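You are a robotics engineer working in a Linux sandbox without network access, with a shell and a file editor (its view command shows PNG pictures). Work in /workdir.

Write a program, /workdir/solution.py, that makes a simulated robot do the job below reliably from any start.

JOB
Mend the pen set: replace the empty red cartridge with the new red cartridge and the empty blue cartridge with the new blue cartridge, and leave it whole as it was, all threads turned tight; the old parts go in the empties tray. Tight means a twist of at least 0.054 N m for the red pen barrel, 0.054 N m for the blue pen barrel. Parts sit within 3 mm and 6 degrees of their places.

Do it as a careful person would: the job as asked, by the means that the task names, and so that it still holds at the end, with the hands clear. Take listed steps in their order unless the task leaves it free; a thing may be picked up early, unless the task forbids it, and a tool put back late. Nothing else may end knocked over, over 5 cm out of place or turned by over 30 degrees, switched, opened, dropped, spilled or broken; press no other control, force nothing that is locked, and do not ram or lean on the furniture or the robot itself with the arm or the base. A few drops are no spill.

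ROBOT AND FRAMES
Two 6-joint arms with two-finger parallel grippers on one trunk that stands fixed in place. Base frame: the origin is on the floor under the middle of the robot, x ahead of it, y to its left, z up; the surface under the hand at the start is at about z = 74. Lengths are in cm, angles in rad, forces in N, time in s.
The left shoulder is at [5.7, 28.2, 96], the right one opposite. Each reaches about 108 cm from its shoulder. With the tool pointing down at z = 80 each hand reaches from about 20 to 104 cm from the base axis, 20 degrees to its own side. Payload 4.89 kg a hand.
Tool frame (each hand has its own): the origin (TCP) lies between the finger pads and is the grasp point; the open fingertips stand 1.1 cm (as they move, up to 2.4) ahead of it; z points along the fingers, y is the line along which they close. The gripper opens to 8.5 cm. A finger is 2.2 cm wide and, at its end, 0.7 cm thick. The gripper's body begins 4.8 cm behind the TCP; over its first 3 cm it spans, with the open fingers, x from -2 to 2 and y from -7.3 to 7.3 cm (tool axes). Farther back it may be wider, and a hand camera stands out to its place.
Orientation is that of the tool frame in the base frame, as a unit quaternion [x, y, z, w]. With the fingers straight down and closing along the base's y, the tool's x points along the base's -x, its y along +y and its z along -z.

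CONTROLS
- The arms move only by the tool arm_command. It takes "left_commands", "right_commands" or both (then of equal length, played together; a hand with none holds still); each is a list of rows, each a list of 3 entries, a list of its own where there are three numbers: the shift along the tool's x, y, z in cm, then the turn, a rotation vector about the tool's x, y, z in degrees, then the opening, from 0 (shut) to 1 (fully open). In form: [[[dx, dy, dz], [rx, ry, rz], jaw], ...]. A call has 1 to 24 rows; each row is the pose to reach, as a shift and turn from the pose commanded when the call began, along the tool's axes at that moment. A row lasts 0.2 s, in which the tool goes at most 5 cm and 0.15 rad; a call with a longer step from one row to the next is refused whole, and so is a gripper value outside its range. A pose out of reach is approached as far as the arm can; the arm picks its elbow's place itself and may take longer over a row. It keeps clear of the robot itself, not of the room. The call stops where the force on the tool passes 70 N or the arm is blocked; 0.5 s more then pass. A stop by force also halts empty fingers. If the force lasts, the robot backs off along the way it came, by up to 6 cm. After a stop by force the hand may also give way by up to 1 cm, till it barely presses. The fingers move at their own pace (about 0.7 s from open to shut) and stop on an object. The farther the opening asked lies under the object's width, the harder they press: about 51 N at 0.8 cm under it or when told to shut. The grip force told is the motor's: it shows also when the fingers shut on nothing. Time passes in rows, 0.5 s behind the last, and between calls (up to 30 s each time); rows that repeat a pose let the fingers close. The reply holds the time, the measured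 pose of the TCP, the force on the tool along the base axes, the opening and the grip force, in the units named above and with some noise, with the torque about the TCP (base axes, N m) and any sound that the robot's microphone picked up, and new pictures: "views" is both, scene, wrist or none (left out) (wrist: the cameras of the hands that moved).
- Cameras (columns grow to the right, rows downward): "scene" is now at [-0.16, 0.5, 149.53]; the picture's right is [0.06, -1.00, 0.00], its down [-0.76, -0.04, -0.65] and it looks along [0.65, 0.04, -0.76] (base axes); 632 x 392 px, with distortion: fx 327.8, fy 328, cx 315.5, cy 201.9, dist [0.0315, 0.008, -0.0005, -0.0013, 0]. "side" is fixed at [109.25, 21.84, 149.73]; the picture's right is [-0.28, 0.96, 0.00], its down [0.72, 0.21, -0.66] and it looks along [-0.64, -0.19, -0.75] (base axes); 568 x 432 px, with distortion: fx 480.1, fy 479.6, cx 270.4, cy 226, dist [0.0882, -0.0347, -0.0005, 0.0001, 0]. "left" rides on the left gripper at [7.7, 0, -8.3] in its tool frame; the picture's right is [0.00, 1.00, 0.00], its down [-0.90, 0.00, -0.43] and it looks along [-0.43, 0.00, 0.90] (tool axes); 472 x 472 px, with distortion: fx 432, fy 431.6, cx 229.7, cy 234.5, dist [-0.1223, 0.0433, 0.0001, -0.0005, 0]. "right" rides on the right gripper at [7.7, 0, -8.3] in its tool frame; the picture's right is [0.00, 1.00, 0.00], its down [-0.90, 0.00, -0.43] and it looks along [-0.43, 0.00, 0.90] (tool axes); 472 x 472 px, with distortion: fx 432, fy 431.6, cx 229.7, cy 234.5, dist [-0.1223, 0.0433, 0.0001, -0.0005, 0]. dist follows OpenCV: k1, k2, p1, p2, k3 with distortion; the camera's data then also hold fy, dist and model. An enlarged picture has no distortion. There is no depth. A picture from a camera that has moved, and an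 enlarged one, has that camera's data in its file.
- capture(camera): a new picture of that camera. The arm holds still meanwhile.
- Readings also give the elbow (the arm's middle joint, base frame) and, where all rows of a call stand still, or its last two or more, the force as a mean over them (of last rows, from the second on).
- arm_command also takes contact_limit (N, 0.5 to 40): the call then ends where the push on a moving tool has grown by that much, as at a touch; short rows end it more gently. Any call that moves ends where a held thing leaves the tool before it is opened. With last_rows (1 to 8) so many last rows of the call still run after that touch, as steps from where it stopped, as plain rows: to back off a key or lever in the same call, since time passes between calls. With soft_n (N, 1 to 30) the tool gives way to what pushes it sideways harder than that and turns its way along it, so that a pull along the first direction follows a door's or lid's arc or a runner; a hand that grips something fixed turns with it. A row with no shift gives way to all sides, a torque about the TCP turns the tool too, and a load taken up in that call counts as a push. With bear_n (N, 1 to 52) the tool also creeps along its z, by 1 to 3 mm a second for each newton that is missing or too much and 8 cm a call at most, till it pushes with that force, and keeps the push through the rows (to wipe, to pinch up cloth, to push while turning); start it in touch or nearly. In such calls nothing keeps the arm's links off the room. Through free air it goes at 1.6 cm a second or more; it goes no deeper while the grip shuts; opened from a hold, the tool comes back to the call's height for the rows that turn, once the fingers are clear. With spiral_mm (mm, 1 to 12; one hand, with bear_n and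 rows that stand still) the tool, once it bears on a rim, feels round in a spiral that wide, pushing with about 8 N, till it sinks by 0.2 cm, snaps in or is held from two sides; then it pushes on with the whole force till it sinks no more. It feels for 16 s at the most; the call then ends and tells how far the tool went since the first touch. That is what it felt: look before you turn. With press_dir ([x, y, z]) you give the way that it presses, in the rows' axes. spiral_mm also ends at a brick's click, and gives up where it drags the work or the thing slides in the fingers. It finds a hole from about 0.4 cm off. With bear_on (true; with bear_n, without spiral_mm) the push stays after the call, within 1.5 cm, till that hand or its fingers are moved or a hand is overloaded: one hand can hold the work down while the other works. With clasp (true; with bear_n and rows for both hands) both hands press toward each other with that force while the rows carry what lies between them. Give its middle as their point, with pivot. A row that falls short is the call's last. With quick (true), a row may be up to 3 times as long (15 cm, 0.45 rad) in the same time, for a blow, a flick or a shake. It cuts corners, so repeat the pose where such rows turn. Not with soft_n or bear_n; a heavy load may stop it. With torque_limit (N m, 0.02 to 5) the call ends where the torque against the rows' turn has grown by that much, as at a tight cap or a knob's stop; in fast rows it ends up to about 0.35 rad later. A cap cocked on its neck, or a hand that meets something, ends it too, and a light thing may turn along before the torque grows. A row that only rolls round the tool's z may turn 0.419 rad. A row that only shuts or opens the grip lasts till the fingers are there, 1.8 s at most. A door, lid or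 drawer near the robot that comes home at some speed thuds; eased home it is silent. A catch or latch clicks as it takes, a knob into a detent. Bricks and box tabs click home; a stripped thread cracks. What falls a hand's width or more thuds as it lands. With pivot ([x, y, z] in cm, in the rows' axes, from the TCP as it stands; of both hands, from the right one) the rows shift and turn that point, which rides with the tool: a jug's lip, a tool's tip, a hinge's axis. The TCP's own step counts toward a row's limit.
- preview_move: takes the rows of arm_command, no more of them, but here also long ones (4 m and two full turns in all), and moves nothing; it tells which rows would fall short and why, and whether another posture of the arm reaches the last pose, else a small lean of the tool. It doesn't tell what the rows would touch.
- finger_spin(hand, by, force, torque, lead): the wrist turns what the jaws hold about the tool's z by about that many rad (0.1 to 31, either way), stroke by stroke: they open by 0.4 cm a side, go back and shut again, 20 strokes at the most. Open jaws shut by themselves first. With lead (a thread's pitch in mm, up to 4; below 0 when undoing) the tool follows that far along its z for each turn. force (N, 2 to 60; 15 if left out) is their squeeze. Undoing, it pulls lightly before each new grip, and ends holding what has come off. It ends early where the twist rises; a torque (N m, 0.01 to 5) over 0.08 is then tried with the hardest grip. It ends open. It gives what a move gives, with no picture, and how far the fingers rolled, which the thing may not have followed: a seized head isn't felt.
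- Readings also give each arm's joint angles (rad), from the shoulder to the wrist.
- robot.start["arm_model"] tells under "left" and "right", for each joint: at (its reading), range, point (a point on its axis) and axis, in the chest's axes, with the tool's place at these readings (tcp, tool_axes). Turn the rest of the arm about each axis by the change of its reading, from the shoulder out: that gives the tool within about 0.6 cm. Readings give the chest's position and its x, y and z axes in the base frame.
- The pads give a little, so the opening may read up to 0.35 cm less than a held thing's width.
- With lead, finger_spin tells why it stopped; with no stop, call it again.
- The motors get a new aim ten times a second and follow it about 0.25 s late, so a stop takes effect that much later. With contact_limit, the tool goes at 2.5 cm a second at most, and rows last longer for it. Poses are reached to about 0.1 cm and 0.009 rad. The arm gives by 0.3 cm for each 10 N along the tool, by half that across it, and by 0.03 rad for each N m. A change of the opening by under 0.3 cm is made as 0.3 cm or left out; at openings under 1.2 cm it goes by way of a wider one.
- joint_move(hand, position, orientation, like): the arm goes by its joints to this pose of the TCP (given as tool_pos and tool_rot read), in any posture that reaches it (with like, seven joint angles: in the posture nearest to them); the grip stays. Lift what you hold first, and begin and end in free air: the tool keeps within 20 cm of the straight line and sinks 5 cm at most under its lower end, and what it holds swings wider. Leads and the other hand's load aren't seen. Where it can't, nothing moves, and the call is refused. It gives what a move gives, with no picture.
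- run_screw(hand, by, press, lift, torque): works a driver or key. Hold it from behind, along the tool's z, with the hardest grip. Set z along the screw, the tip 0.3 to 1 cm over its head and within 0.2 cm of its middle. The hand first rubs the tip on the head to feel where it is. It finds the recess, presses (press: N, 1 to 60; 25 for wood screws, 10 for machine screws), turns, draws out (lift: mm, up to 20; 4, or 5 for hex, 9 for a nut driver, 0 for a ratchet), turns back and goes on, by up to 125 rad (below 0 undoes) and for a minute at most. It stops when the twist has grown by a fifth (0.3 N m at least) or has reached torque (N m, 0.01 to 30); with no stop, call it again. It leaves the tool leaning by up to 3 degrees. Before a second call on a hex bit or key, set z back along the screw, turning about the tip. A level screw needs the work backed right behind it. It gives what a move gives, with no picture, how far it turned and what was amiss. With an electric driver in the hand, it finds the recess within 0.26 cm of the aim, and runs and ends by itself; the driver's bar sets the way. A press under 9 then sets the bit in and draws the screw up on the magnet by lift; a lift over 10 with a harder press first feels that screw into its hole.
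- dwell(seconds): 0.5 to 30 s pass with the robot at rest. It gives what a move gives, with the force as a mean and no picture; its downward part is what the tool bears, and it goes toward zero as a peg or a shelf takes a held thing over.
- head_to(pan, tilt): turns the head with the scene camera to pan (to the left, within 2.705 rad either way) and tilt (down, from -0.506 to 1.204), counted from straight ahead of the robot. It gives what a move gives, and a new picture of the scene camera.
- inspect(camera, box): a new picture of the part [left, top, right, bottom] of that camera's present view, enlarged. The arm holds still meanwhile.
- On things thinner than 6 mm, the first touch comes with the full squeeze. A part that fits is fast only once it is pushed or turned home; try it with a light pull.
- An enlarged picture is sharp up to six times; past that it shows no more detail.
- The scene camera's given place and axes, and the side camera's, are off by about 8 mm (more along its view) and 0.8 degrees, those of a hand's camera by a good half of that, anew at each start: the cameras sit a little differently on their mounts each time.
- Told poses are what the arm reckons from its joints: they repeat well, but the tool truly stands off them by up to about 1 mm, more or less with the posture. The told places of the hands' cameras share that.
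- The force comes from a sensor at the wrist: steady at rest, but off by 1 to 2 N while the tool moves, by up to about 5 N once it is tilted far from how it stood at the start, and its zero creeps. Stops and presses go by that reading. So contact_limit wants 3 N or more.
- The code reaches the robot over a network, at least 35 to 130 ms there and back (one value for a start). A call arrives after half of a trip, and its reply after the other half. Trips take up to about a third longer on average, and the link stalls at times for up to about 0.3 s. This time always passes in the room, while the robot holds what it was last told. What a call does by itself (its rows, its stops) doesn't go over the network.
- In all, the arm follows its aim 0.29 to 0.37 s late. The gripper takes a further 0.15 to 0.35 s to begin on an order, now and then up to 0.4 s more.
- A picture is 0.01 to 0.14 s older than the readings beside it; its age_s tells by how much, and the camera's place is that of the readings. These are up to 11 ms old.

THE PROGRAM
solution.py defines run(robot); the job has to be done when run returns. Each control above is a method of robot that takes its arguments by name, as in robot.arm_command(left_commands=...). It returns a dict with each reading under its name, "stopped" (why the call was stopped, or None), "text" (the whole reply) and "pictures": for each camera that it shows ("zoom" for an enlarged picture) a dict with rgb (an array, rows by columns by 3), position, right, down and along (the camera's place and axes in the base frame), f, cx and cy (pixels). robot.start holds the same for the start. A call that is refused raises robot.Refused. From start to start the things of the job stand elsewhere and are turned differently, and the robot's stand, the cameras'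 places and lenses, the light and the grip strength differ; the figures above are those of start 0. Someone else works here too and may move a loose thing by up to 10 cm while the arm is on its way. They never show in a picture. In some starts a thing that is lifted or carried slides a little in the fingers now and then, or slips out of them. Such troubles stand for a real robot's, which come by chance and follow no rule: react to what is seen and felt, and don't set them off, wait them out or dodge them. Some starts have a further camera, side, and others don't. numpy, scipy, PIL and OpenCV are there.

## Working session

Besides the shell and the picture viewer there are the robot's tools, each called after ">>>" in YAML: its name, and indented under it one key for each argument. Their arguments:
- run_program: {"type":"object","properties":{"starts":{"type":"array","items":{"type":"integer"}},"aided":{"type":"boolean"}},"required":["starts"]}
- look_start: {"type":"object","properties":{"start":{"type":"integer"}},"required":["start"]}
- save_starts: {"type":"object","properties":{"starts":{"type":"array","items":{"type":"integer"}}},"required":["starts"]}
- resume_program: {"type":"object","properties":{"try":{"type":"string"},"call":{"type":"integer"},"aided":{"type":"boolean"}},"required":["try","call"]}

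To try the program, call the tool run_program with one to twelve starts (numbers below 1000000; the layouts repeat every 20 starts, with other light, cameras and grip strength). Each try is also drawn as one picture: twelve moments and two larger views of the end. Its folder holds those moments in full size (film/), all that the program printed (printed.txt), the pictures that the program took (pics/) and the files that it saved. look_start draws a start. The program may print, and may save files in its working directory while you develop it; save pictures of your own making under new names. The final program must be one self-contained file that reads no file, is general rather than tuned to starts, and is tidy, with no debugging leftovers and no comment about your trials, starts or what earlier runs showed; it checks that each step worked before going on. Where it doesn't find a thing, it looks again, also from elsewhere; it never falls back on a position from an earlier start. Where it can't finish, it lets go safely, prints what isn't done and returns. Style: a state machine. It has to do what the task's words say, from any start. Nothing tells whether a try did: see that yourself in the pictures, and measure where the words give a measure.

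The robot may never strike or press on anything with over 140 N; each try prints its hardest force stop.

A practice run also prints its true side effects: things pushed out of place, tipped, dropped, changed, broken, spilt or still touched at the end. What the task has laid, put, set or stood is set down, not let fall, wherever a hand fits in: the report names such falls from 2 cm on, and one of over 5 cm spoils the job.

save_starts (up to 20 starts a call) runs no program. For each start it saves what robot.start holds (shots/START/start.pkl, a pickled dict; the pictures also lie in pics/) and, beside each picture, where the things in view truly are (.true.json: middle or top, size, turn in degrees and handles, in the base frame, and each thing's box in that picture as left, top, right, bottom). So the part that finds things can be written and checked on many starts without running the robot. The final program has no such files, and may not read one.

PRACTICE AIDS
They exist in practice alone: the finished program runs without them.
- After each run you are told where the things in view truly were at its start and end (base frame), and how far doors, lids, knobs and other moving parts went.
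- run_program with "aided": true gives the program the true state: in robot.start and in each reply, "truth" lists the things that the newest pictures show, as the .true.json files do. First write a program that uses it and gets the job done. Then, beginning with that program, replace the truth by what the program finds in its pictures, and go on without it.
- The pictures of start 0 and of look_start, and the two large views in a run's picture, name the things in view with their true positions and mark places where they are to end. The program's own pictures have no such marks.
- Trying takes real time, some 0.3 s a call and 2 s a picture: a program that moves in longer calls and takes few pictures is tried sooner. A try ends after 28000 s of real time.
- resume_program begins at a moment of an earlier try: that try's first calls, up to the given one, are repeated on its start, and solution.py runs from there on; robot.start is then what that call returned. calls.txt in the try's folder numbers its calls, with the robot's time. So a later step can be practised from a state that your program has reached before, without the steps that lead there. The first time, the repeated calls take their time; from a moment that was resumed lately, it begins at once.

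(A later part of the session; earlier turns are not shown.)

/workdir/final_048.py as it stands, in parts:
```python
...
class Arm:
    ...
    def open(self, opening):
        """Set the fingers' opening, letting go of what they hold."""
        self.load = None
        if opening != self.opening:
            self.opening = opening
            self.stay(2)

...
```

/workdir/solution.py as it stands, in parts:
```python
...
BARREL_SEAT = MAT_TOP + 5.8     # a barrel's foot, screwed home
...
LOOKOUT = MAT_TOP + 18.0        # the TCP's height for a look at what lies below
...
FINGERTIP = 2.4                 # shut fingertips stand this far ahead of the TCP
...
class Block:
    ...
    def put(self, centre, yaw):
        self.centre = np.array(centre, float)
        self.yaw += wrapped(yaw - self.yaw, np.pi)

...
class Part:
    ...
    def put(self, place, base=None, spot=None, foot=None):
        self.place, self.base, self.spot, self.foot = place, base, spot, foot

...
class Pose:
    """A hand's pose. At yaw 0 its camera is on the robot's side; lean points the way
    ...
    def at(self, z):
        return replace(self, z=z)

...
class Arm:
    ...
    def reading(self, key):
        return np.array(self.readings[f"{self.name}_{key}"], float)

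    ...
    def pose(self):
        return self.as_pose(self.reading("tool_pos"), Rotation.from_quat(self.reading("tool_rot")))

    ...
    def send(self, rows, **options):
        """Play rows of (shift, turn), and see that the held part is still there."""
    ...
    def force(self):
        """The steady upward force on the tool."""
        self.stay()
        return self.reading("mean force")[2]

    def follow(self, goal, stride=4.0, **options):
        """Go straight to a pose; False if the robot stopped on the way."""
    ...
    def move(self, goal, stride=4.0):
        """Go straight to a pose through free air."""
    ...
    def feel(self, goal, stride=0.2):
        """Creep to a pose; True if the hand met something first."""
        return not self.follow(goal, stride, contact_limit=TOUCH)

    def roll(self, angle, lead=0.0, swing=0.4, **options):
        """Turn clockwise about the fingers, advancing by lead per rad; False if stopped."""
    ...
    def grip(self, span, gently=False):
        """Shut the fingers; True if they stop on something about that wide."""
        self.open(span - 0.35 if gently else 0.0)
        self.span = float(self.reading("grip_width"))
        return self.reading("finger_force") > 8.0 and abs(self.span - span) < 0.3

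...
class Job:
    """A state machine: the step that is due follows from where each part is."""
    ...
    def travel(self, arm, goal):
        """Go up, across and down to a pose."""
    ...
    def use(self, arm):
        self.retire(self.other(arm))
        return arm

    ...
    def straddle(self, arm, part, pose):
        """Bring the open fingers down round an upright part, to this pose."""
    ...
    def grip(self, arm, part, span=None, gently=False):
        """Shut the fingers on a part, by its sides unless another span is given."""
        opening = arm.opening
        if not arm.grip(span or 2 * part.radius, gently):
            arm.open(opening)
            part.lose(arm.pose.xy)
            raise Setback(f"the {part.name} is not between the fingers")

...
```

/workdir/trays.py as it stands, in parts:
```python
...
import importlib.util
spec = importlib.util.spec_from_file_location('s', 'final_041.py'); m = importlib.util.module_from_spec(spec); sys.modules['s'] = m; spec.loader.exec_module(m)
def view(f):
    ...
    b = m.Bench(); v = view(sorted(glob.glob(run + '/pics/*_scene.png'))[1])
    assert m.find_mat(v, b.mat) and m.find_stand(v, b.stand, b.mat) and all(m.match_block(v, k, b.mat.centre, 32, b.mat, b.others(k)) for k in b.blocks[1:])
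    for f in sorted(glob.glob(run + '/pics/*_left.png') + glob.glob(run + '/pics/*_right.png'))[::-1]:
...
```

>>> run_program:
  starts: [5212,6044,6081,6068,6063,6005,6057,6097,6043,6088,6039,6042]
  aided: false

```text
start 5212: the program ran to its end; ended at 669 s after 354 calls; force stops 0; side effects: none; picture: runs/053_start5212/film.png
truly, at the start (base frame, cm): pen stand middle [77.6, -8.2, 77.3], turned -93.0 degrees; red nib section middle [77.8, -4.0, 79.3], turned -93.0 degrees; red cartridge middle [71.8, -30.8, 77.1], turned -89.0 degrees; red pen barrel middle [77.8, -4.0, 84.2], turned -93.0 degrees; blue nib section middle [77.4, -12.4, 79.3], turned -93.0 degrees; blue cartridge middle [76.0, -22.7, 77.1], turned -89.0 degrees; blue pen barrel middle [77.4, -12.4, 84.2], turned -93.0 degrees; empties tray top [68.4, 13.7, 75.2], turned -89.0 degrees; empties tray middle [68.4, 13.7, 76.0], turned -89.0 degrees; barrel rest middle [78.4, 13.9, 76.2], turned -89.0 degrees; teal work mat middle [72.4, -6.2, 74.4], turned -89.0 degrees; black cartridge middle [71.7, -26.8, 77.1], turned -89.0 degrees; green cartridge middle [71.6, -22.8, 77.1], turned -89.0 degrees; cartridge holder middle [73.9, -26.7, 75.6], turned -89.0 degrees
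truly, at the end (base frame, cm): pen stand middle [77.8, -8.5, 77.3], turned -93.0 degrees; red nib section middle [78.1, -4.3, 79.3], turned -93.0 degrees; red cartridge middle [78.1, -4.3, 81.9], turned -88.0 degrees; red pen barrel middle [78.1, -4.3, 84.2], turned 156.0 degrees; blue nib section middle [77.6, -12.7, 79.3], turned -93.0 degrees; blue cartridge middle [77.6, -12.6, 81.9], turned -88.0 degrees; blue pen barrel middle [77.6, -12.7, 84.2], turned 153.0 degrees; empty blue cartridge middle [68.3, 17.5, 75.6], turned 96.0 degrees; empties tray top [68.5, 13.6, 75.2], turned -89.0 degrees
The red barrel is screwed tight with 0.15 N m.
The blue barrel is screwed tight with 0.18 N m.
Both pens are mended.

start 6044: the program ran to its end; ended at 658 s after 350 calls; force stops 0; side effects: none; picture: runs/053_start6044/film.png
truly, at the start (base frame, cm): pen stand middle [67.2, 7.5, 77.3], turned -77.0 degrees; red nib section middle [66.2, 11.6, 79.3], turned -77.0 degrees; red cartridge middle [67.3, -13.9, 77.1], turned -88.0 degrees; red pen barrel middle [66.2, 11.6, 84.2], turned -77.0 degrees; blue nib section middle [68.1, 3.5, 79.3], turned -77.0 degrees; blue cartridge middle [71.5, -5.7, 77.1], turned -88.0 degrees; blue pen barrel middle [68.1, 3.5, 84.2], turned -77.0 degrees; empties tray top [63.7, 30.6, 75.2], turned -88.0 degrees; black cartridge middle [67.2, -9.9, 77.1], turned -88.0 degrees; green cartridge middle [67.1, -5.9, 77.1], turned -88.0 degrees; cartridge holder middle [69.4, -9.8, 75.6], turned -88.0 degrees; empties tray middle [63.7, 30.6, 76.0], turned -88.0 degrees; barrel rest middle [73.7, 30.8, 76.2], turned -88.0 degrees; teal work mat middle [67.8, 10.7, 74.4], turned -88.0 degrees
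truly, at the end (base frame, cm): pen stand middle [67.5, 7.5, 77.3], turned -77.0 degrees; red nib section middle [66.6, 11.6, 79.3], turned -77.0 degrees; red cartridge middle [66.6, 11.6, 82.0], turned -89.0 degrees; red pen barrel middle [66.6, 11.6, 84.2], turned 173.0 degrees; blue nib section middle [68.5, 3.4, 79.3], turned -77.0 degrees; blue cartridge middle [68.5, 3.4, 82.0], turned -85.0 degrees; blue pen barrel middle [68.5, 3.4, 84.2], turned 166.0 degrees; empties tray top [63.8, 30.5, 75.2], turned -88.0 degrees; mounting board middle [70.0, -58.0, 90.1], turned -90.0 degrees; empties tray middle [63.8, 30.5, 76.0], turned -88.0 degrees
The red barrel is screwed tight with 0.18 N m.
The blue barrel is screwed tight with 0.21 N m.
Both pens are mended.

start 6081: the program ran to its end; ended at 660 s after 338 calls; force stops 0; side effects: none; picture: runs/053_start6081/film.png
truly, at the start (base frame, cm): pen stand middle [61.3, -2.6, 77.3], turned -99.0 degrees; red nib section middle [61.9, 1.6, 79.3], turned -99.0 degrees; red cartridge middle [62.4, -26.3, 77.1], turned -90.0 degrees; red pen barrel middle [61.9, 1.6, 84.2], turned -99.0 degrees; blue nib section middle [60.6, -6.7, 79.3], turned -99.0 degrees; blue cartridge middle [66.8, -18.2, 77.1], turned -90.0 degrees; blue pen barrel middle [60.6, -6.7, 84.2], turned -99.0 degrees; empties tray top [60.1, 18.2, 75.2], turned -90.0 degrees; black cartridge middle [62.4, -22.3, 77.1], turned -90.0 degrees; green cartridge middle [62.4, -18.3, 77.1], turned -90.0 degrees; cartridge holder middle [64.6, -22.2, 75.6], turned -90.0 degrees; teal work mat middle [63.6, -1.7, 74.4], turned -90.0 degrees; empties tray middle [60.1, 18.2, 76.0], turned -90.0 degrees; barrel rest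 middle [70.1, 18.3, 76.2], turned -90.0 degrees
truly, at the end (base frame, cm): pen stand middle [61.4, -2.5, 77.3], turned -99.0 degrees; red nib section middle [62.0, 1.6, 79.3], turned -99.0 degrees; red cartridge middle [62.0, 1.6, 82.0], turned -50.0 degrees; red pen barrel middle [62.0, 1.6, 84.2], turned 145.0 degrees; blue nib section middle [60.8, -6.7, 79.3], turned -99.0 degrees; blue cartridge middle [60.8, -6.7, 81.9], turned -89.0 degrees; blue pen barrel middle [60.8, -6.7, 84.2], turned 150.0 degrees; empty blue cartridge middle [60.6, 16.1, 75.6], turned 112.0 degrees; empties tray top [60.1, 18.3, 75.2], turned -90.0 degrees; mounting board middle [65.0, -73.0, 90.1], turned -90.0 degrees; black cartridge middle [62.5, -22.0, 77.1], turned -89.0 degrees
The red barrel is screwed tight with 0.17 N m.
The blue barrel is screwed tight with 0.21 N m.
Both pens are mended.

start 6068: the program ran to its end; ended at 684 s after 338 calls; force stops 0; side effects: none; picture: runs/053_start6068/film.png
truly, at the start (base frame, cm): pen stand middle [68.8, 11.2, 77.3], turned -90.0 degrees; red nib section middle [68.8, 15.4, 79.3], turned -90.0 degrees; red cartridge middle [62.7, -16.5, 77.1], turned -89.0 degrees; red pen barrel middle [68.8, 15.4, 84.2], turned -90.0 degrees; blue nib section middle [68.8, 7.0, 79.3], turned -90.0 degrees; blue cartridge middle [67.0, -8.5, 77.1], turned -89.0 degrees; blue pen barrel middle [68.8, 7.0, 84.2], turned -90.0 degrees; empties tray top [56.7, 6.7, 75.2], turned -166.0 degrees; black cartridge middle [62.6, -12.5, 77.1], turned -89.0 degrees; barrel rest middle [69.8, 28.1, 76.2], turned -89.0 degrees; green cartridge middle [62.6, -8.5, 77.1], turned -89.0 degrees; cartridge holder middle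 [64.8, -12.5, 75.6], turned -89.0 degrees; empties tray middle [56.7, 6.7, 76.0], turned -166.0 degrees; teal work mat middle [63.6, 8.0, 74.4], turned -89.0 degrees; tester pen leaflet middle [90.3, 13.0, 87.3], turned -89.0 degrees
truly, at the end (base frame, cm): pen stand middle [68.9, 11.2, 77.3], turned -90.0 degrees; red nib section middle [68.9, 15.4, 79.3], turned -90.0 degrees; red cartridge middle [68.9, 15.4, 82.0], turned -86.0 degrees; red pen barrel middle [68.9, 15.4, 84.2], turned 155.0 degrees; blue nib section middle [68.9, 7.0, 79.3], turned -90.0 degrees; blue cartridge middle [68.9, 7.0, 82.0], turned -90.0 degrees; blue pen barrel middle [68.9, 7.0, 84.2], turned 157.0 degrees; empties tray top [56.8, 6.7, 75.2], turned -166.0 degrees; mounting board middle [65.0, -58.0, 90.1], turned -90.0 degrees
The red barrel is screwed tight with 0.22 N m.
The blue barrel is screwed tight with 0.22 N m.
Both pens are mended.

start 6063: the program ran to its end; ended at 694 s after 340 calls; force stops 0; side effects: none; picture: runs/053_start6063/film.png
truly, at the start (base frame, cm): pen stand middle [78.1, 5.3, 77.3], turned -101.0 degrees; red nib section middle [78.9, 9.4, 79.3], turned -101.0 degrees; red cartridge middle [71.9, -16.5, 77.1], turned -90.0 degrees; red pen barrel middle [78.9, 9.4, 84.2], turned -101.0 degrees; blue nib section middle [77.3, 1.2, 79.3], turned -101.0 degrees; blue cartridge middle [76.3, -8.5, 77.1], turned -90.0 degrees; blue pen barrel middle [77.3, 1.2, 84.2], turned -101.0 degrees; empties tray top [65.9, 6.4, 75.2], turned -95.0 degrees; barrel rest middle [79.4, 28.0, 76.2], turned -90.0 degrees; black cartridge middle [71.9, -12.5, 77.1], turned -90.0 degrees; empties tray middle [65.9, 6.4,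 76.0], turned -95.0 degrees; green cartridge middle [71.9, -8.5, 77.1], turned -90.0 degrees; cartridge holder middle [74.1, -12.5, 75.6], turned -90.0 degrees; teal work mat middle [73.0, 8.0, 74.4], turned -90.0 degrees
truly, at the end (base frame, cm): pen stand middle [78.3, 5.4, 77.3], turned -100.0 degrees; red nib section middle [79.1, 9.6, 79.3], turned -100.0 degrees; red cartridge middle [79.1, 9.6, 82.0], turned -89.0 degrees; red pen barrel middle [79.1, 9.6, 84.2], turned 144.0 degrees; blue nib section middle [77.5, 1.3, 79.3], turned -100.0 degrees; blue cartridge middle [77.5, 1.3, 82.0], turned -90.0 degrees; blue pen barrel middle [77.5, 1.3, 84.2], turned 149.0 degrees; empty red cartridge middle [67.8, 10.0, 75.6], turned -118.0 degrees; empties tray top [66.0, 6.5, 75.2], turned -95.0 degrees; mounting board middle [75.0, -63.0, 90.1], turned -90.0 degrees
The red barrel is screwed tight with 0.17 N m.
The blue barrel is screwed tight with 0.18 N m.
Both pens are mended.

start 6005: the program ran to its end; ended at 716 s after 361 calls; force stops 0; side effects: none; picture: runs/053_start6005/film.png
truly, at the start (base frame, cm): pen stand middle [71.9, -9.0, 77.3], turned -104.0 degrees; red nib section middle [72.9, -4.9, 79.3], turned -104.0 degrees; red cartridge middle [66.7, -32.8, 77.1], turned -91.0 degrees; red pen barrel middle [72.9, -4.9, 84.2], turned -104.0 degrees; blue nib section middle [70.9, -13.1, 79.3], turned -104.0 degrees; blue cartridge middle [71.3, -24.9, 77.1], turned -91.0 degrees; blue pen barrel middle [70.9, -13.1, 84.2], turned -104.0 degrees; empties tray top [65.3, 11.7, 75.2], turned -91.0 degrees; empties tray middle [65.3, 11.7, 76.0], turned -91.0 degrees; black cartridge middle [66.8, -28.8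, 77.1], turned -91.0 degrees; green cartridge middle [66.9, -24.8, 77.1], turned -91.0 degrees; cartridge holder middle [69.0, -28.9, 75.6], turned -91.0 degrees; barrel rest middle [75.3, 11.5, 76.2], turned -91.0 degrees; teal work mat middle [68.4, -8.3, 74.4], turned -91.0 degrees
truly, at the end (base frame, cm): pen stand middle [72.2, -8.9, 77.3], turned -104.0 degrees; red nib section middle [73.2, -4.8, 79.3], turned -104.0 degrees; red cartridge middle [73.2, -4.8, 82.0], turned -131.0 degrees; red pen barrel middle [73.2, -4.8, 84.2], turned 144.0 degrees; blue nib section middle [71.2, -13.0, 79.3], turned -104.0 degrees; blue cartridge middle [71.2, -13.0, 82.0], turned -96.0 degrees; blue pen barrel middle [71.2, -13.0, 84.2], turned 142.0 degrees; empty blue cartridge middle [65.4, 15.7, 75.6], turned 101.0 degrees; empties tray top [65.5, 11.7, 75.2], turned -91.0 degrees; black cartridge middle [67.1, -28.8, 77.1], turned -92.0 degrees
The red barrel is screwed tight with 0.19 N m.
The blue barrel is screwed tight with 0.20 N m.
Both pens are mended.

start 6057: the program ran to its end; ended at 686 s after 356 calls; force stops 0; side effects: none; picture: runs/053_start6057/film.png
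truly, at the start (base frame, cm): pen stand middle [63.4, 4.9, 77.3], turned -103.0 degrees; red nib section middle [64.4, 9.0, 79.3], turned -103.0 degrees; red cartridge middle [60.9, -17.8, 77.1], turned -91.0 degrees; red pen barrel middle [64.4, 9.0, 84.2], turned -103.0 degrees; blue nib section middle [62.5, 0.8, 79.3], turned -103.0 degrees; blue cartridge middle [65.4, -9.8, 77.1], turned -91.0 degrees; blue pen barrel middle [62.5, 0.8, 84.2], turned -103.0 degrees; empties tray top [59.1, 26.7, 75.2], turned -91.0 degrees; black cartridge middle [60.9, -13.8, 77.1], turned -91.0 degrees; green cartridge middle [61.0, -9.8, 77.1], turned -91.0 degrees; cartridge holder middle [63.1, -13.8, 75.6], turned -91.0 degrees; empties tray middle [59.1, 26.7, 76.0], turned -91.0 degrees; barrel rest middle [69.1, 26.6, 76.2], turned -91.0 degrees; teal work mat middle [62.4, 6.7, 74.4], turned -91.0 degrees; tester pen leaflet middle [90.1, 1.9, 87.3], turned -91.0 degrees
truly, at the end (base frame, cm): pen stand middle [63.7, 4.8, 77.3], turned -104.0 degrees; red nib section middle [64.7, 8.9, 79.3], turned -104.0 degrees; red cartridge middle [64.7, 8.9, 81.9], turned -90.0 degrees; red pen barrel middle [64.7, 8.9, 84.2], turned 143.0 degrees; blue nib section middle [62.7, 0.7, 79.3], turned -104.0 degrees; blue cartridge middle [62.7, 0.7, 82.0], turned -90.0 degrees; blue pen barrel middle [62.7, 0.7, 84.2], turned 143.0 degrees; empty blue cartridge middle [59.4, 29.0, 75.6], turned -91.0 degrees; empties tray top [59.2, 26.7, 75.2], turned -91.0 degrees; mounting board middle [65.0, -63.0, 90.1], turned -90.0 degrees; empties tray middle [59.2, 26.7, 76.0], turned -91.0 degrees
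The red barrel is screwed tight with 0.25 N m.
The blue barrel is screwed tight with 0.17 N m.
Both pens are mended.

start 6097: the program ran to its end; ended at 639 s after 341 calls; force stops 0; side effects: none; picture: runs/053_start6097/film.png
truly, at the start (base frame, cm): pen stand middle [63.4, 4.9, 77.3], turned -103.0 degrees; red cartridge middle [60.9, -17.8, 77.1], turned -91.0 degrees; red pen barrel middle [64.4, 9.0, 84.2], turned -103.0 degrees; blue cartridge middle [65.4, -9.8, 77.1], turned -91.0 degrees; blue pen barrel middle [62.5, 0.8, 84.2], turned -103.0 degrees; empties tray top [59.1, 26.7, 75.2], turned -91.0 degrees; black cartridge middle [60.9, -13.8, 77.1], turned -91.0 degrees; cartridge holder middle [63.1, -13.8, 75.6], turned -91.0 degrees; green cartridge middle [61.0, -9.8, 77.1], turned -91.0 degrees; empties tray middle [59.1, 26.7, 76.0], turned -91.0 degrees; barrel rest middle [69.1, 26.6, 76.2], turned -91.0 degrees; tester pen leaflet middle [90.1, 1.9, 87.3], turned -91.0 degrees; teal work mat middle [62.4, 6.7, 74.4], turned -91.0 degrees; mounting board middle [65.0, -63.0, 90.1], turned -90.0 degrees
truly, at the end (base frame, cm): pen stand middle [63.6, 4.8, 77.3], turned -103.0 degrees; red nib section middle [64.6, 8.9, 79.3], turned -103.0 degrees; red cartridge middle [64.6, 8.9, 81.9], turned -91.0 degrees; red pen barrel middle [64.6, 8.9, 84.2], turned 145.0 degrees; blue nib section middle [62.6, 0.7, 79.3], turned -103.0 degrees; blue cartridge middle [62.6, 0.7, 82.0], turned -90.0 degrees; blue pen barrel middle [62.6, 0.7, 84.2], turned 143.0 degrees; empties tray top [59.2, 26.7, 75.2], turned -91.0 degrees; mounting board middle [65.0, -63.0, 90.1], turned -90.0 degrees; empties tray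 middle [59.2, 26.7, 76.0], turned -91.0 degrees
The red barrel is screwed tight with 0.15 N m.
The blue barrel is screwed tight with 0.14 N m.
Both pens are mended.

start 6043: the program ran to its end; ended at 651 s after 338 calls; force stops 0; side effects: none; picture: runs/053_start6043/film.png
truly, at the start (base frame, cm): pen stand middle [78.1, 5.3, 77.3], turned -101.0 degrees; red nib section middle [78.9, 9.4, 79.3], turned -101.0 degrees; red cartridge middle [71.9, -16.5, 77.1], turned -90.0 degrees; red pen barrel middle [78.9, 9.4, 84.2], turned -101.0 degrees; blue nib section middle [77.3, 1.2, 79.3], turned -101.0 degrees; blue cartridge middle [76.3, -8.5, 77.1], turned -90.0 degrees; blue pen barrel middle [77.3, 1.2, 84.2], turned -101.0 degrees; empties tray top [65.9, 6.4, 75.2], turned -95.0 degrees; black cartridge middle [71.9, -12.5, 77.1], turned -90.0 degrees; cartridge holder middle [74.1, -12.5, 75.6], turned -90.0 degrees; green cartridge middle [71.9, -8.5, 77.1], turned -90.0 degrees; empties tray middle [65.9, 6.4, 76.0], turned -95.0 degrees; mounting board middle [75.0, -63.0, 90.1], turned -90.0 degrees; teal work mat middle [73.0, 8.0, 74.4], turned -90.0 degrees; barrel rest middle [79.4, 28.0, 76.2], turned -90.0 degrees
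truly, at the end (base frame, cm): pen stand middle [78.4, 5.4, 77.3], turned -101.0 degrees; red nib section middle [79.2, 9.6, 79.3], turned -101.0 degrees; red cartridge middle [79.2, 9.6, 82.0], turned -89.0 degrees; red pen barrel middle [79.2, 9.6, 84.2], turned 146.0 degrees; blue nib section middle [77.6, 1.3, 79.3], turned -101.0 degrees; blue cartridge middle [77.6, 1.3, 81.9], turned -88.0 degrees; blue pen barrel middle [77.6, 1.3, 84.2], turned 147.0 degrees; empty red cartridge middle [66.0, 6.3, 75.6], turned 86.0 degrees; empty blue cartridge middle [67.0, 10.5, 75.6], turned -98.0 degrees; empties tray top [66.1, 6.5, 75.2], turned -95.0 degrees; mounting board middle [75.0, -63.0, 90.1], turned -90.0 degrees
The red barrel is screwed tight with 0.17 N m.
The blue barrel is screwed tight with 0.19 N m.
Both pens are mended.

start 6088: the program ran to its end; ended at 799 s after 417 calls; force stops 0; side effects: none; picture: runs/053_start6088/film.png
truly, at the start (base frame, cm): pen stand middle [68.8, 11.1, 77.3], turned -90.0 degrees; red nib section middle [68.8, 15.3, 79.3], turned -90.0 degrees; red cartridge middle [62.7, -16.6, 77.1], turned -89.0 degrees; red pen barrel middle [68.8, 15.3, 84.2], turned -90.0 degrees; blue nib section middle [68.8, 6.9, 79.3], turned -90.0 degrees; blue cartridge middle [67.0, -8.5, 77.1], turned -89.0 degrees; blue pen barrel middle [68.8, 6.9, 84.2], turned -90.0 degrees; empties tray top [56.7, 6.7, 75.2], turned -166.0 degrees; black cartridge middle [62.6, -12.6, 77.1], turned -89.0 degrees; green cartridge middle [62.6, -8.6, 77.1], turned -89.0 degrees; cartridge holder middle [64.8, -12.5, 75.6], turned -89.0 degrees; barrel rest middle [69.8, 28.0, 76.2], turned -89.0 degrees; empties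 tray middle [56.7, 6.7, 76.0], turned -166.0 degrees; mounting board middle [65.0, -58.0, 90.1], turned -90.0 degrees; teal work mat middle [63.6, 8.0, 74.4], turned -89.0 degrees
truly, at the end (base frame, cm): pen stand middle [69.1, 11.1, 77.3], turned -91.0 degrees; red nib section middle [69.1, 15.3, 79.3], turned -91.0 degrees; red cartridge middle [69.1, 15.3, 82.0], turned -52.0 degrees; red pen barrel middle [69.1, 15.3, 84.2], turned 154.0 degrees; blue nib section middle [69.0, 6.9, 79.3], turned -91.0 degrees; blue cartridge middle [69.0, 6.9, 81.9], turned -84.0 degrees; blue pen barrel middle [69.0, 6.9, 84.2], turned 35.0 degrees; empty red cartridge middle [54.5, 7.1, 75.6], turned 15.0 degrees; empty blue cartridge middle [57.9, 6.2, 75.6], turned -166.0 degrees; empties tray top [56.8, 6.7, 75.2], turned -166.0 degrees; mounting board middle [65.0, -58.0, 90.1], turned -90.0 degrees
The red barrel is screwed tight with 0.24 N m.
MOUNT (blue barrel): the blue barrel slipped from the fingers
The blue barrel is screwed tight with 0.16 N m.
Both pens are mended.

start 6039: the program ran to its end; ended at 819 s after 402 calls; force stops 0; side effects: none; picture: runs/053_start6039/film.png
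truly, at the start (base frame, cm): pen stand middle [75.1, -8.3, 77.3], turned -86.0 degrees; red cartridge middle [71.8, -35.4, 77.1], turned -91.0 degrees; red pen barrel middle [74.8, -4.1, 84.2], turned -86.0 degrees; blue nib section middle [75.4, -12.5, 79.3], turned -86.0 degrees; blue cartridge middle [76.4, -27.5, 77.1], turned -91.0 degrees; blue pen barrel middle [75.4, -12.5, 84.2], turned -86.0 degrees; empties tray top [70.1, 9.1, 75.2], turned -91.0 degrees; black cartridge middle [71.9, -31.4, 77.1], turned -91.0 degrees; green cartridge middle [72.0, -27.4, 77.1], turned -91.0 degrees; cartridge holder middle [74.1, -31.4, 75.6], turned -91.0 degrees; empties tray middle [70.1, 9.1, 76.0], turned -91.0 degrees; barrel rest middle [80.1, 9.0, 76.2], turned -91.0 degrees; teal work mat middle [73.4, -10.9, 74.4], turned -91.0 degrees
truly, at the end (base frame, cm): pen stand middle [75.4, -8.4, 77.3], turned -86.0 degrees; red nib section middle [75.1, -4.2, 79.3], turned -86.0 degrees; red cartridge middle [75.1, -4.2, 81.9], turned -58.0 degrees; red pen barrel middle [75.1, -4.2, 84.2], turned 160.0 degrees; blue nib section middle [75.6, -12.6, 79.3], turned -86.0 degrees; blue cartridge middle [75.6, -12.6, 82.0], turned -91.0 degrees; blue pen barrel middle [75.6, -12.6, 84.2], turned 153.0 degrees; empties tray top [70.2, 9.1, 75.2], turned -91.0 degrees
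MOUNT (red barrel): the red barrel did not go into its place
The red barrel is screwed tight with 0.16 N m.
The blue barrel is screwed tight with 0.17 N m.
Both pens are mended.

start 6042: the program ran to its end; ended at 678 s after 342 calls; force stops 0; side effects: none; picture: runs/053_start6042/film.png
truly, at the start (base frame, cm): pen stand middle [77.1, 1.2, 77.3], turned -108.0 degrees; red nib section middle [78.5, 5.2, 79.3], turned -108.0 degrees; red cartridge middle [77.4, -25.3, 77.1], turned -89.0 degrees; red pen barrel middle [78.5, 5.2, 84.2], turned -108.0 degrees; blue nib section middle [75.8, -2.8, 79.3], turned -108.0 degrees; blue cartridge middle [81.8, -17.3, 77.1], turned -89.0 degrees; blue pen barrel middle [75.8, -2.8, 84.2], turned -108.0 degrees; empties tray top [74.6, 19.2, 75.2], turned -89.0 degrees; black cartridge middle [77.4, -21.3, 77.1], turned -89.0 degrees; green cartridge middle [77.4, -17.3, 77.1], turned -89.0 degrees; cartridge holder middle [79.6, -21.3, 75.6], turned -89.0 degrees; empties tray middle [74.6, 19.2, 76.0], turned -89.0 degrees; teal work mat middle [78.4, -0.8, 74.4], turned -89.0 degrees; barrel rest middle [84.6, 19.3, 76.2], turned -89.0 degrees
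truly, at the end (base frame, cm): pen stand middle [77.4, 1.1, 77.3], turned -109.0 degrees; red nib section middle [78.7, 5.1, 79.3], turned -109.0 degrees; red pen barrel middle [78.7, 5.1, 84.2], turned 139.0 degrees; blue nib section middle [76.1, -2.8, 79.3], turned -109.0 degrees; blue cartridge middle [76.1, -2.8, 81.9], turned -85.0 degrees; blue pen barrel middle [76.1, -2.8, 84.2], turned 139.0 degrees; empties tray top [74.7, 19.1, 75.2], turned -89.0 degrees
The red barrel is screwed tight with 0.16 N m.
The blue barrel is screwed tight with 0.17 N m.
Both pens are mended.
```

```bash
cd /workdir && sed -i "s/'final_041.py'/'final_048.py'/; s/assert m.find_mat(v, b.mat) and m.find_stand(v, b.stand, b.mat) and all(m.match_block(v, k, b.mat.centre, 32, b.mat, b.others(k)) for k in b.blocks\[1:\])/assert m.find_mat(v, b.mat) and m.find_stand(v, b.stand, b.mat) and all(b.seek_all_over(v, k) for k in b.blocks[1:])/" trays.py && python3 trays.py 'runs/053*' /tmp/trays053.png && python3 trays.py 'runs/047_start521[013-9]' /tmp/trays047.png && python3 -c "
from PIL import Image; import numpy as np
Image.fromarray(np.vstack([np.array(Image.open(f)) for f in ('/tmp/trays053.png','/tmp/trays047.png')])).save('/tmp/trays.png')"; ls runs/053_start6039/pics | grep png | tr '\n' ' '; echo; ls runs/053_start6088/pics | grep png | tr '\n' ' '; echo; cat mont.py; cat tight.py | head -60
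```

```text
000_left.png 000_right.png 000_scene.png 000_side.png 001_scene.png 004_left.png 007_left.png 009_left.png 012_left.png 016_right.png 018_right.png 021_right.png 023_right.png 026_right.png 030_left.png 032_left.png 034_left.png 075_left.png 083_left.png 092_right.png 108_right.png 114_right.png 122_right.png 125_right.png 139_right.png 148_right.png 167_left.png 181_left.png 201_right.png 203_right.png 205_right.png 207_right.png 210_right.png 213_right.png 214_zoom.png 216_right.png 217_zoom.png 219_right.png 220_zoom.png 222_right.png 223_zoom.png 226_right.png 227_zoom.png 239_right.png 248_right.png 281_left.png 315_left.png 324_right.png 331_left.png 345_left.png 353_left.png 360_left.png 364_right.png 377_right.png 385_right.png 400_left.png 413_left.png 423_right.png 
000_left.png 000_right.png 000_scene.png 000_side.png 001_scene.png 004_left.png 007_left.png 009_left.png 012_left.png 016_right.png 018_right.png 021_right.png 023_right.png 026_right.png 030_left.png 032_left.png 035_left.png 075_left.png 084_left.png 092_right.png 107_right.png 113_right.png 120_right.png 126_left.png 141_left.png 150_left.png 169_left.png 182_left.png 189_left.png 218_left.png 249_left.png 258_right.png 267_left.png 280_left.png 285_left.png 293_left.png 296_right.png 309_right.png 321_left.png 336_left.png 351_left.png 353_left.png 355_left.png 357_left.png 360_left.png 362_left.png 364_left.png 367_left.png 368_zoom.png 370_left.png 371_zoom.png 373_left.png 374_zoom.png 376_left.png 377_zoom.png 379_left.png 380_zoom.png 397_left.png 399_left.png 401_left.png 403_left.png 405_left.png 408_left.png 409_zoom.png 411_left.png 412_zoom.png 414_left.png 415_zoom.png 417_left.png 418_zoom.png 420_left.png 421_zoom.png 432_left.png 439_left.png 
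import sys
from PIL import Image, ImageDraw
out, cols = sys.argv[1], int(sys.argv[2]); fs = sys.argv[3:]
ims=[Image.open(f).convert('RGB') for f in fs]
w=max(i.width for i in ims); h=max(i.height for i in ims)
W=Image.new('RGB',(w*cols,h*((len(ims)+cols-1)//cols)))
for k,i in enumerate(ims):
    d=ImageDraw.Draw(i); d.text((2,2),fs[k].split('/')[-1],fill=(255,255,0))
    W.paste(i,((k%cols)*w,(k//cols)*h))
W.save(out)
import re,sys,glob
for f in sorted(sum((glob.glob(p+'/log.txt') for p in sys.argv[1:]),[])):
    for b in open(f).read().split('\n== '):
        if b.startswith('TIGHTEN'):
            L=[l for l in b.split('\n') if ' n' in l and '->' in l]
            tz=[float(re.search(r'Tz(-?[\d.]+)',l)[1]) for l in L]
            small=[(i,t) for i,(l,t) in enumerate(zip(L,tz)) if re.search(r', 5\.0\]',l)]
            turn=sum(float(re.search(r'r\[.*?, .*?, (.*?)\]',l)[1]) for l in L if 'torque_limit' in l)
            print(f.split('/')[1][4:],b[8:11],len(L),'calls; strokes',b.count('torque_limit'),'steps',[t for _,t in small],'z',re.search(r'-> \[.*?, .*?, (.*?)\]',L[-1])[1],'FAIL' if '!!' in b else '')
```

View /tmp/trays.png

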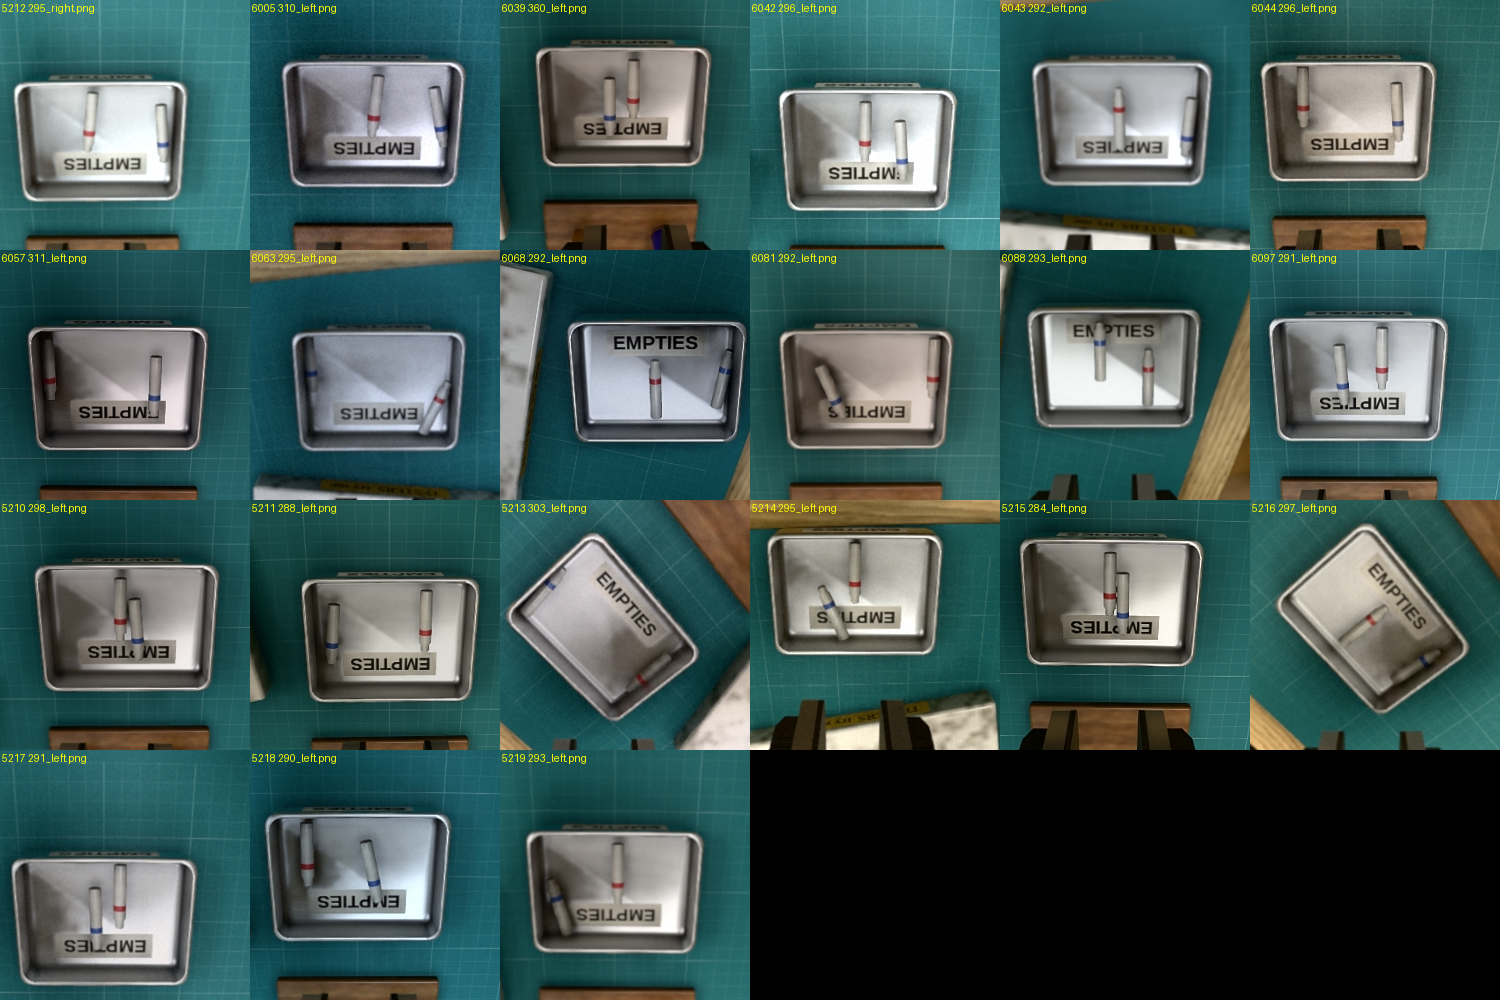

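```bash
cd /workdir && A=runs/053_start6039/pics; B=runs/053_start6088/pics; python3 mont.py /tmp/m.png 4 $A/167_left.png $A/181_left.png $A/239_right.png $A/248_right.png $B/336_left.png $B/351_left.png $B/368_zoom.png $B/432_left.png && python3 -c "
from PIL import Image
i=Image.open('/tmp/m.png'); print(i.size); i.thumbnail((1600,1600)); i.save('/tmp/m.png')"; sed -n 160,190p runs/053_start6039/calls.txt | tr '\n' ';'; echo; tail -45 runs/053_start6088/calls.txt | tr '\n' ';'; echo; tail -45 runs/053_start6068/calls.txt | tr '\n' ';'; cat h_res2.py | head -50; cat dev.py | head -70
```

```text
(1888, 944)
160 344.2 s arm_command;161 345.6 s arm_command;162 348.3 s arm_command;163 352.7 s arm_command;164 354.7 s arm_command;165 359.0 s arm_command;166 359.1 s capture;167 362.3 s arm_command;168 362.4 s capture;169 365.2 s arm_command;170 365.3 s capture;171 368.1 s arm_command;172 368.1 s capture;173 371.4 s arm_command;174 371.4 s capture;175 378.4 s arm_command;176 381.5 s arm_command;177 381.6 s capture;178 381.7 s inspect;179 384.9 s arm_command;180 385.0 s capture;181 385.1 s inspect;182 387.9 s arm_command;183 388.0 s capture;184 388.1 s inspect;185 390.8 s arm_command;186 390.9 s capture;187 391.0 s inspect;188 394.2 s arm_command;189 394.2 s capture;190 394.3 s inspect;
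373 702.3 s inspect;374 705.2 s arm_command;375 706.9 s arm_command;376 710.0 s arm_command;377 711.4 s arm_command;378 712.9 s arm_command;379 714.4 s arm_command;380 715.9 s arm_command;381 717.2 s arm_command;382 720.1 s arm_command;383 720.2 s capture;384 721.9 s arm_command;385 724.2 s arm_command;386 729.1 s arm_command;387 739.4 s arm_command;388 740.9 s arm_command;389 742.0 s arm_command;390 742.0 s capture;391 743.0 s arm_command;392 746.0 s arm_command;393 748.2 s arm_command;394 750.3 s arm_command;395 753.5 s arm_command;396 755.0 s arm_command;397 758.3 s arm_command;398 759.8 s arm_command;399 764.7 s arm_command;400 766.2 s arm_command;401 769.5 s arm_command;402 770.9 s arm_command;403 775.8 s arm_command;404 777.3 s arm_command;405 780.6 s arm_command;406 782.3 s arm_command;407 786.4 s arm_command;408 787.3 s arm_command;409 788.2 s arm_command;410 789.1 s arm_command;411 790.0 s arm_command;412 790.9 s arm_command;413 792.4 s arm_command;414 793.9 s arm_command;415 795.0 s arm_command;416 798.3 s arm_command;417 799.2 s arm_command;
294 591.4 s arm_command;295 592.4 s arm_command;296 595.5 s arm_command;297 597.2 s arm_command;298 598.8 s arm_command;299 600.3 s arm_command;300 602.1 s arm_command;301 603.5 s arm_command;302 605.0 s arm_command;303 607.1 s arm_command;304 608.1 s arm_command;305 608.2 s capture;306 609.2 s arm_command;307 611.7 s arm_command;308 616.3 s arm_command;309 622.6 s arm_command;310 624.2 s arm_command;311 625.3 s arm_command;312 625.5 s capture;313 626.4 s arm_command;314 629.6 s arm_command;315 631.8 s arm_command;316 634.3 s arm_command;317 638.0 s arm_command;318 639.6 s arm_command;319 642.9 s arm_command;320 644.6 s arm_command;321 648.7 s arm_command;322 650.4 s arm_command;323 653.9 s arm_command;324 656.2 s arm_command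;325 660.4 s arm_command;326 661.9 s arm_command;327 665.2 s arm_command;328 667.2 s arm_command;329 671.0 s arm_command;330 671.9 s arm_command;331 672.9 s arm_command;332 674.7 s arm_command;333 675.7 s arm_command;334 676.6 s arm_command;335 678.2 s arm_command;336 679.5 s arm_command;337 680.7 s arm_command;338 684.1 s arm_command;def hook(job, spy):
    b = job.bench; red, blue = b.pens
    P = dict(mat=((62.9, -2.2), -90), stand=((66.95, -4.2), 102), holder=((64.2, -22.35), -90), tray=((52.8, -5.78), -90), rest=((69.2, 18.15), -90))
    M = [-0.2994, -0.0591, 0.654, 0.0045, -0.0023, -0.0019], [0.0299, -0.2889, -0.0733, 0.0005, 0.0085, 0.0029]
    for k, (c, y) in P.items(): getattr(b, k).put(c, np.radians(y))
    red.empty.put(Place.DISCARDED); red.new.put(Place.SEATED, b.stand, red.socket, CARTRIDGE_SEAT)
    blue.barrel.put(Place.STORED, b.rest, b.rest.spot(np.array([69.17, 21.08])), REST_TOP)
    job.surveyed = True
    job.left.mount, job.right.mount = map(np.array, M)
    job.left.opening = job.right.opening = 0.0; job.right.span = 3.81
    job.right.hold(blue.empty, np.array([59.49, -16.07, 77.03]) + np.outer([-1.9, 1.9], np.r_[heading(np.radians(41)), 0]))
    nxt = job.next_step
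    job.next_step = lambda: (Step.DONE, None) if blue.empty.place is Place.DISCARDED else nxt()
CFG['pics'] = False


# ======================================================== dev harness
import time as _time, pickle as _pickle, traceback as _tb
_LOG = open('log.txt', 'w')
_CFG = dict(CFG)
def _log(*a): print(*a, file=_LOG, flush=True)
_TRUE = {}
_PICS = []
_TAG = [None]
_ROUND = [0]
_INLOC = [0]
def _state(job):
    b = job.bench
    return dict(blocks={k.name: (k.centre, k.yaw) for k in (b.mat,) + b.blocks},
                parts={p.name: (p.place.name, p.base and p.base.name, p.spot, p.foot, p.last_seen) for p in b.parts})
class _Spy:
    def __init__(s, robot): s._r = robot; s.start = robot.start; s.Refused = robot.Refused; s.n = 0; s.t = 0; s.drop = None; s.carried = 0.0; s.job = None
    def __getattr__(s, name):
        f = getattr(s._r, name)
        def call(**kw):
            if name == 'arm_command' and s.drop is not None:
                h = 'left' if 'left_commands' in kw else 'right'
                arm = getattr(s.job, h)
                if arm.load is not None and s.drop(arm.load) is not None and 'contact_limit' not in kw:
                    rows = kw[h + '_commands']
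                    P = np.array([[0, 0, 0]] + [r[0] for r in rows]); cum = s.carried + np.cumsum(np.linalg.norm(np.diff(P, axis=0), axis=1))
                    s.carried = cum[-1]
                    if cum[-1] > s.drop(arm.load):
                        k = int(np.argmax(cum > s.drop(arm.load))); s.dropped(arm.load); s.carried = 0.0
                        rows = (rows + rows[-1:] * 2)[:min(k + 3, 24)]; wide = min(1.0, max(0.3, (arm.span + 1.0) / 8.5))
                        _log(f'   DROP {arm.load.name} at row {k}')
                        plain(**{h + '_commands': [[r[0], r[1], r[2] if i < k else wide] for i, r in enumerate(rows)]})
                        r = plain(**{h + '_commands': [[[0, 0, 0], [0, 0, 0], 0.0]] * 2})
                        return dict(r, stopped='the held thing left the tool')
                elif all(a.load is None for a in s.job.arms): s.carried = 0.0
            return plain(**kw)
        def plain(**kw):
            s.n += 1
            try: r = f(**kw)
            except s.Refused as e:
                _log(f'  #{s.n} {name} REFUSED {e}'); raise
            s.t = r.get('t', s.t)
            for t in r.get('truth') or []:
                if 'centre' in t: _TRUE[t['name']] = dict(t, when=s.n)
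            if name == 'arm_command':
                h = 'left' if 'left_commands' in kw else 'right'; rows = kw[h + '_commands']
                o = {k: v for k, v in kw.items() if not k.endswith('commands') and k != 'press_dir'}
                _log(f"  #{s.n} t{s.t:.0f} {h[0].upper()} n{len(rows)} d{np.round(rows[-1][0], 2).tolist()} r{np.round(rows[-1][1]).tolist()} {o or ''} -> {r[h + '_tool_pos']} F{r.get(h + '_mean force', r[h + '_wrist_force'])} Tz{r[h + '_wrist_torque'][2]} w{r[h + '_grip_width']}/{r[h + '_finger_force']:.0f}",
                     r.get('heard') or '', ('STOP ' + r['stopped'][:110]) if r['stopped'] else '',
                     ' | '.join(l for l in r['text'].split('\n') if not l.startswith(('left', 'right', 'chest', 'head', 't:')))[:400] if 'spiral_mm' in kw else '')
            else:
                _log(f'  #{s.n} {name} {kw}')
                for k, p in (r.get('pictures') or {}).items():
                    _PICS.append(dict(n=s.n, cam=k, pic=p, tag=_TAG[0], round=_ROUND[0], circle=not _INLOC[0], state=_state(s.job), truth=[t for t in r.get('truth') or [] if 'centre' in t]))
            return r
        return call
def _tname(part):
    return part.name.replace(' barrel', ' pen barrel').replace('new ', '')
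_locate = Job.locate
def _loc(self, arm, block, spot=np.zeros(2), yaw=0.0):
    _INLOC[0] = 1
    try: v = _locate(self, arm, block, spot, yaw)
    finally: _INLOC[0] = 0
    t = _TRUE.get(block.name)
    if t: _log(f"   LOC {block.name} err {np.round(block.centre - t['centre'][:2], 2)} yaw {np.degrees(wrapped(block.yaw - np.radians(t['yaw']), np.pi)):.1f}")
    return v
Job.locate = _loc
_find = find_part
def find_part(views, bench, part, around, reach, *a):
```

View /tmp/m.png

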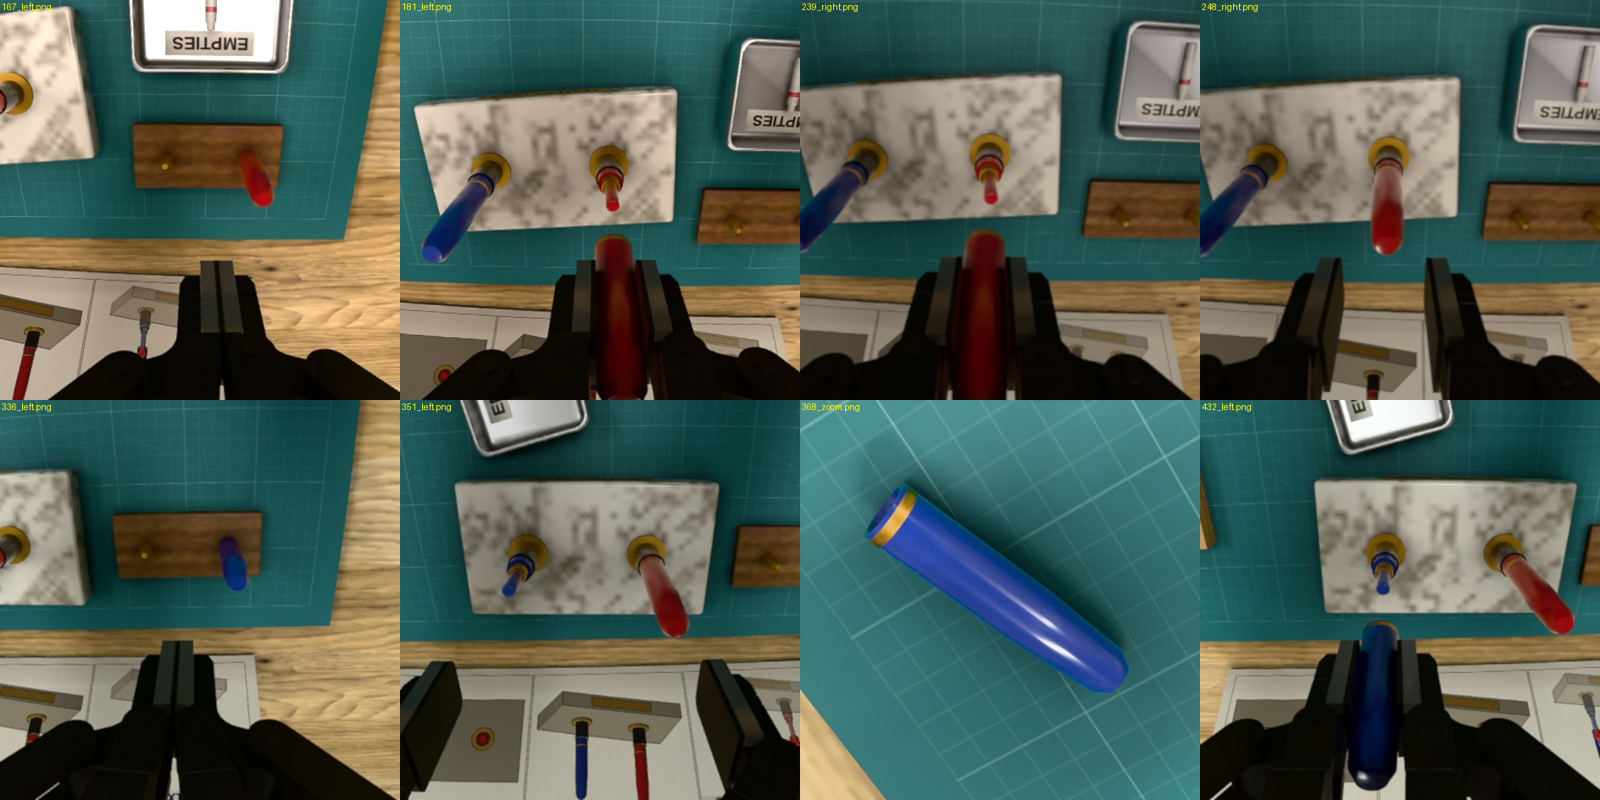

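```bash
cd /workdir && cat final_048.py > solution.py && cat >> solution.py <<'EOF'


def run(robot):
    job = Job(robot); b = job.bench
    for k, (c, y) in dict(mat=((63.6, 8.0), -89), stand=((69.05, 11.1), 89), holder=((64.8, -12.5), -89), tray=((56.8, 6.7), -166), rest=((69.8, 28.0), -89)).items():
        getattr(b, k).put(c, np.radians(y))
    job.surveyed = True
    arm = job.use(job.left)
    for pen in b.pens:
        p = pen.barrel; arm.open(0.0)
        home = Pose(p.xy, BARREL_SEAT + p.length + FINGERTIP)
        job.travel(arm, home.at(home.z + 1.5)); free = arm.force()
        arm.feel(home.at(home.z - 0.7))
        out = []
        for _ in range(3):
            arm.send([((0, 0, 0.1), np.zeros(3))] * 4); out.append((round(arm.pose.z - home.z, 3), round(arm.reading('mean force')[2] - free, 1)))
        print(p.name, 'top', out)
        arm.follow(home.at(home.z + 2.0), 0.5)
    for pen in b.pens:
        p = pen.barrel
        job.straddle(arm, p, Pose(p.xy, p.foot + p.hang))
        slack = arm.reading('wrist_torque')[2]
        job.grip(arm, p); tw = []
        for _ in range(16):
            arm.roll(-0.03); tw.append(round(float(arm.reading('wrist_torque')[2] - slack), 2))
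        print(p.name, 'undo', tw)
        arm.open(p.opening); arm.move(arm.pose.at(LOOKOUT + 2))
EOF
tail -1 runs/053_start6088/calls.txt
```

```text
417 799.2 s arm_command
```

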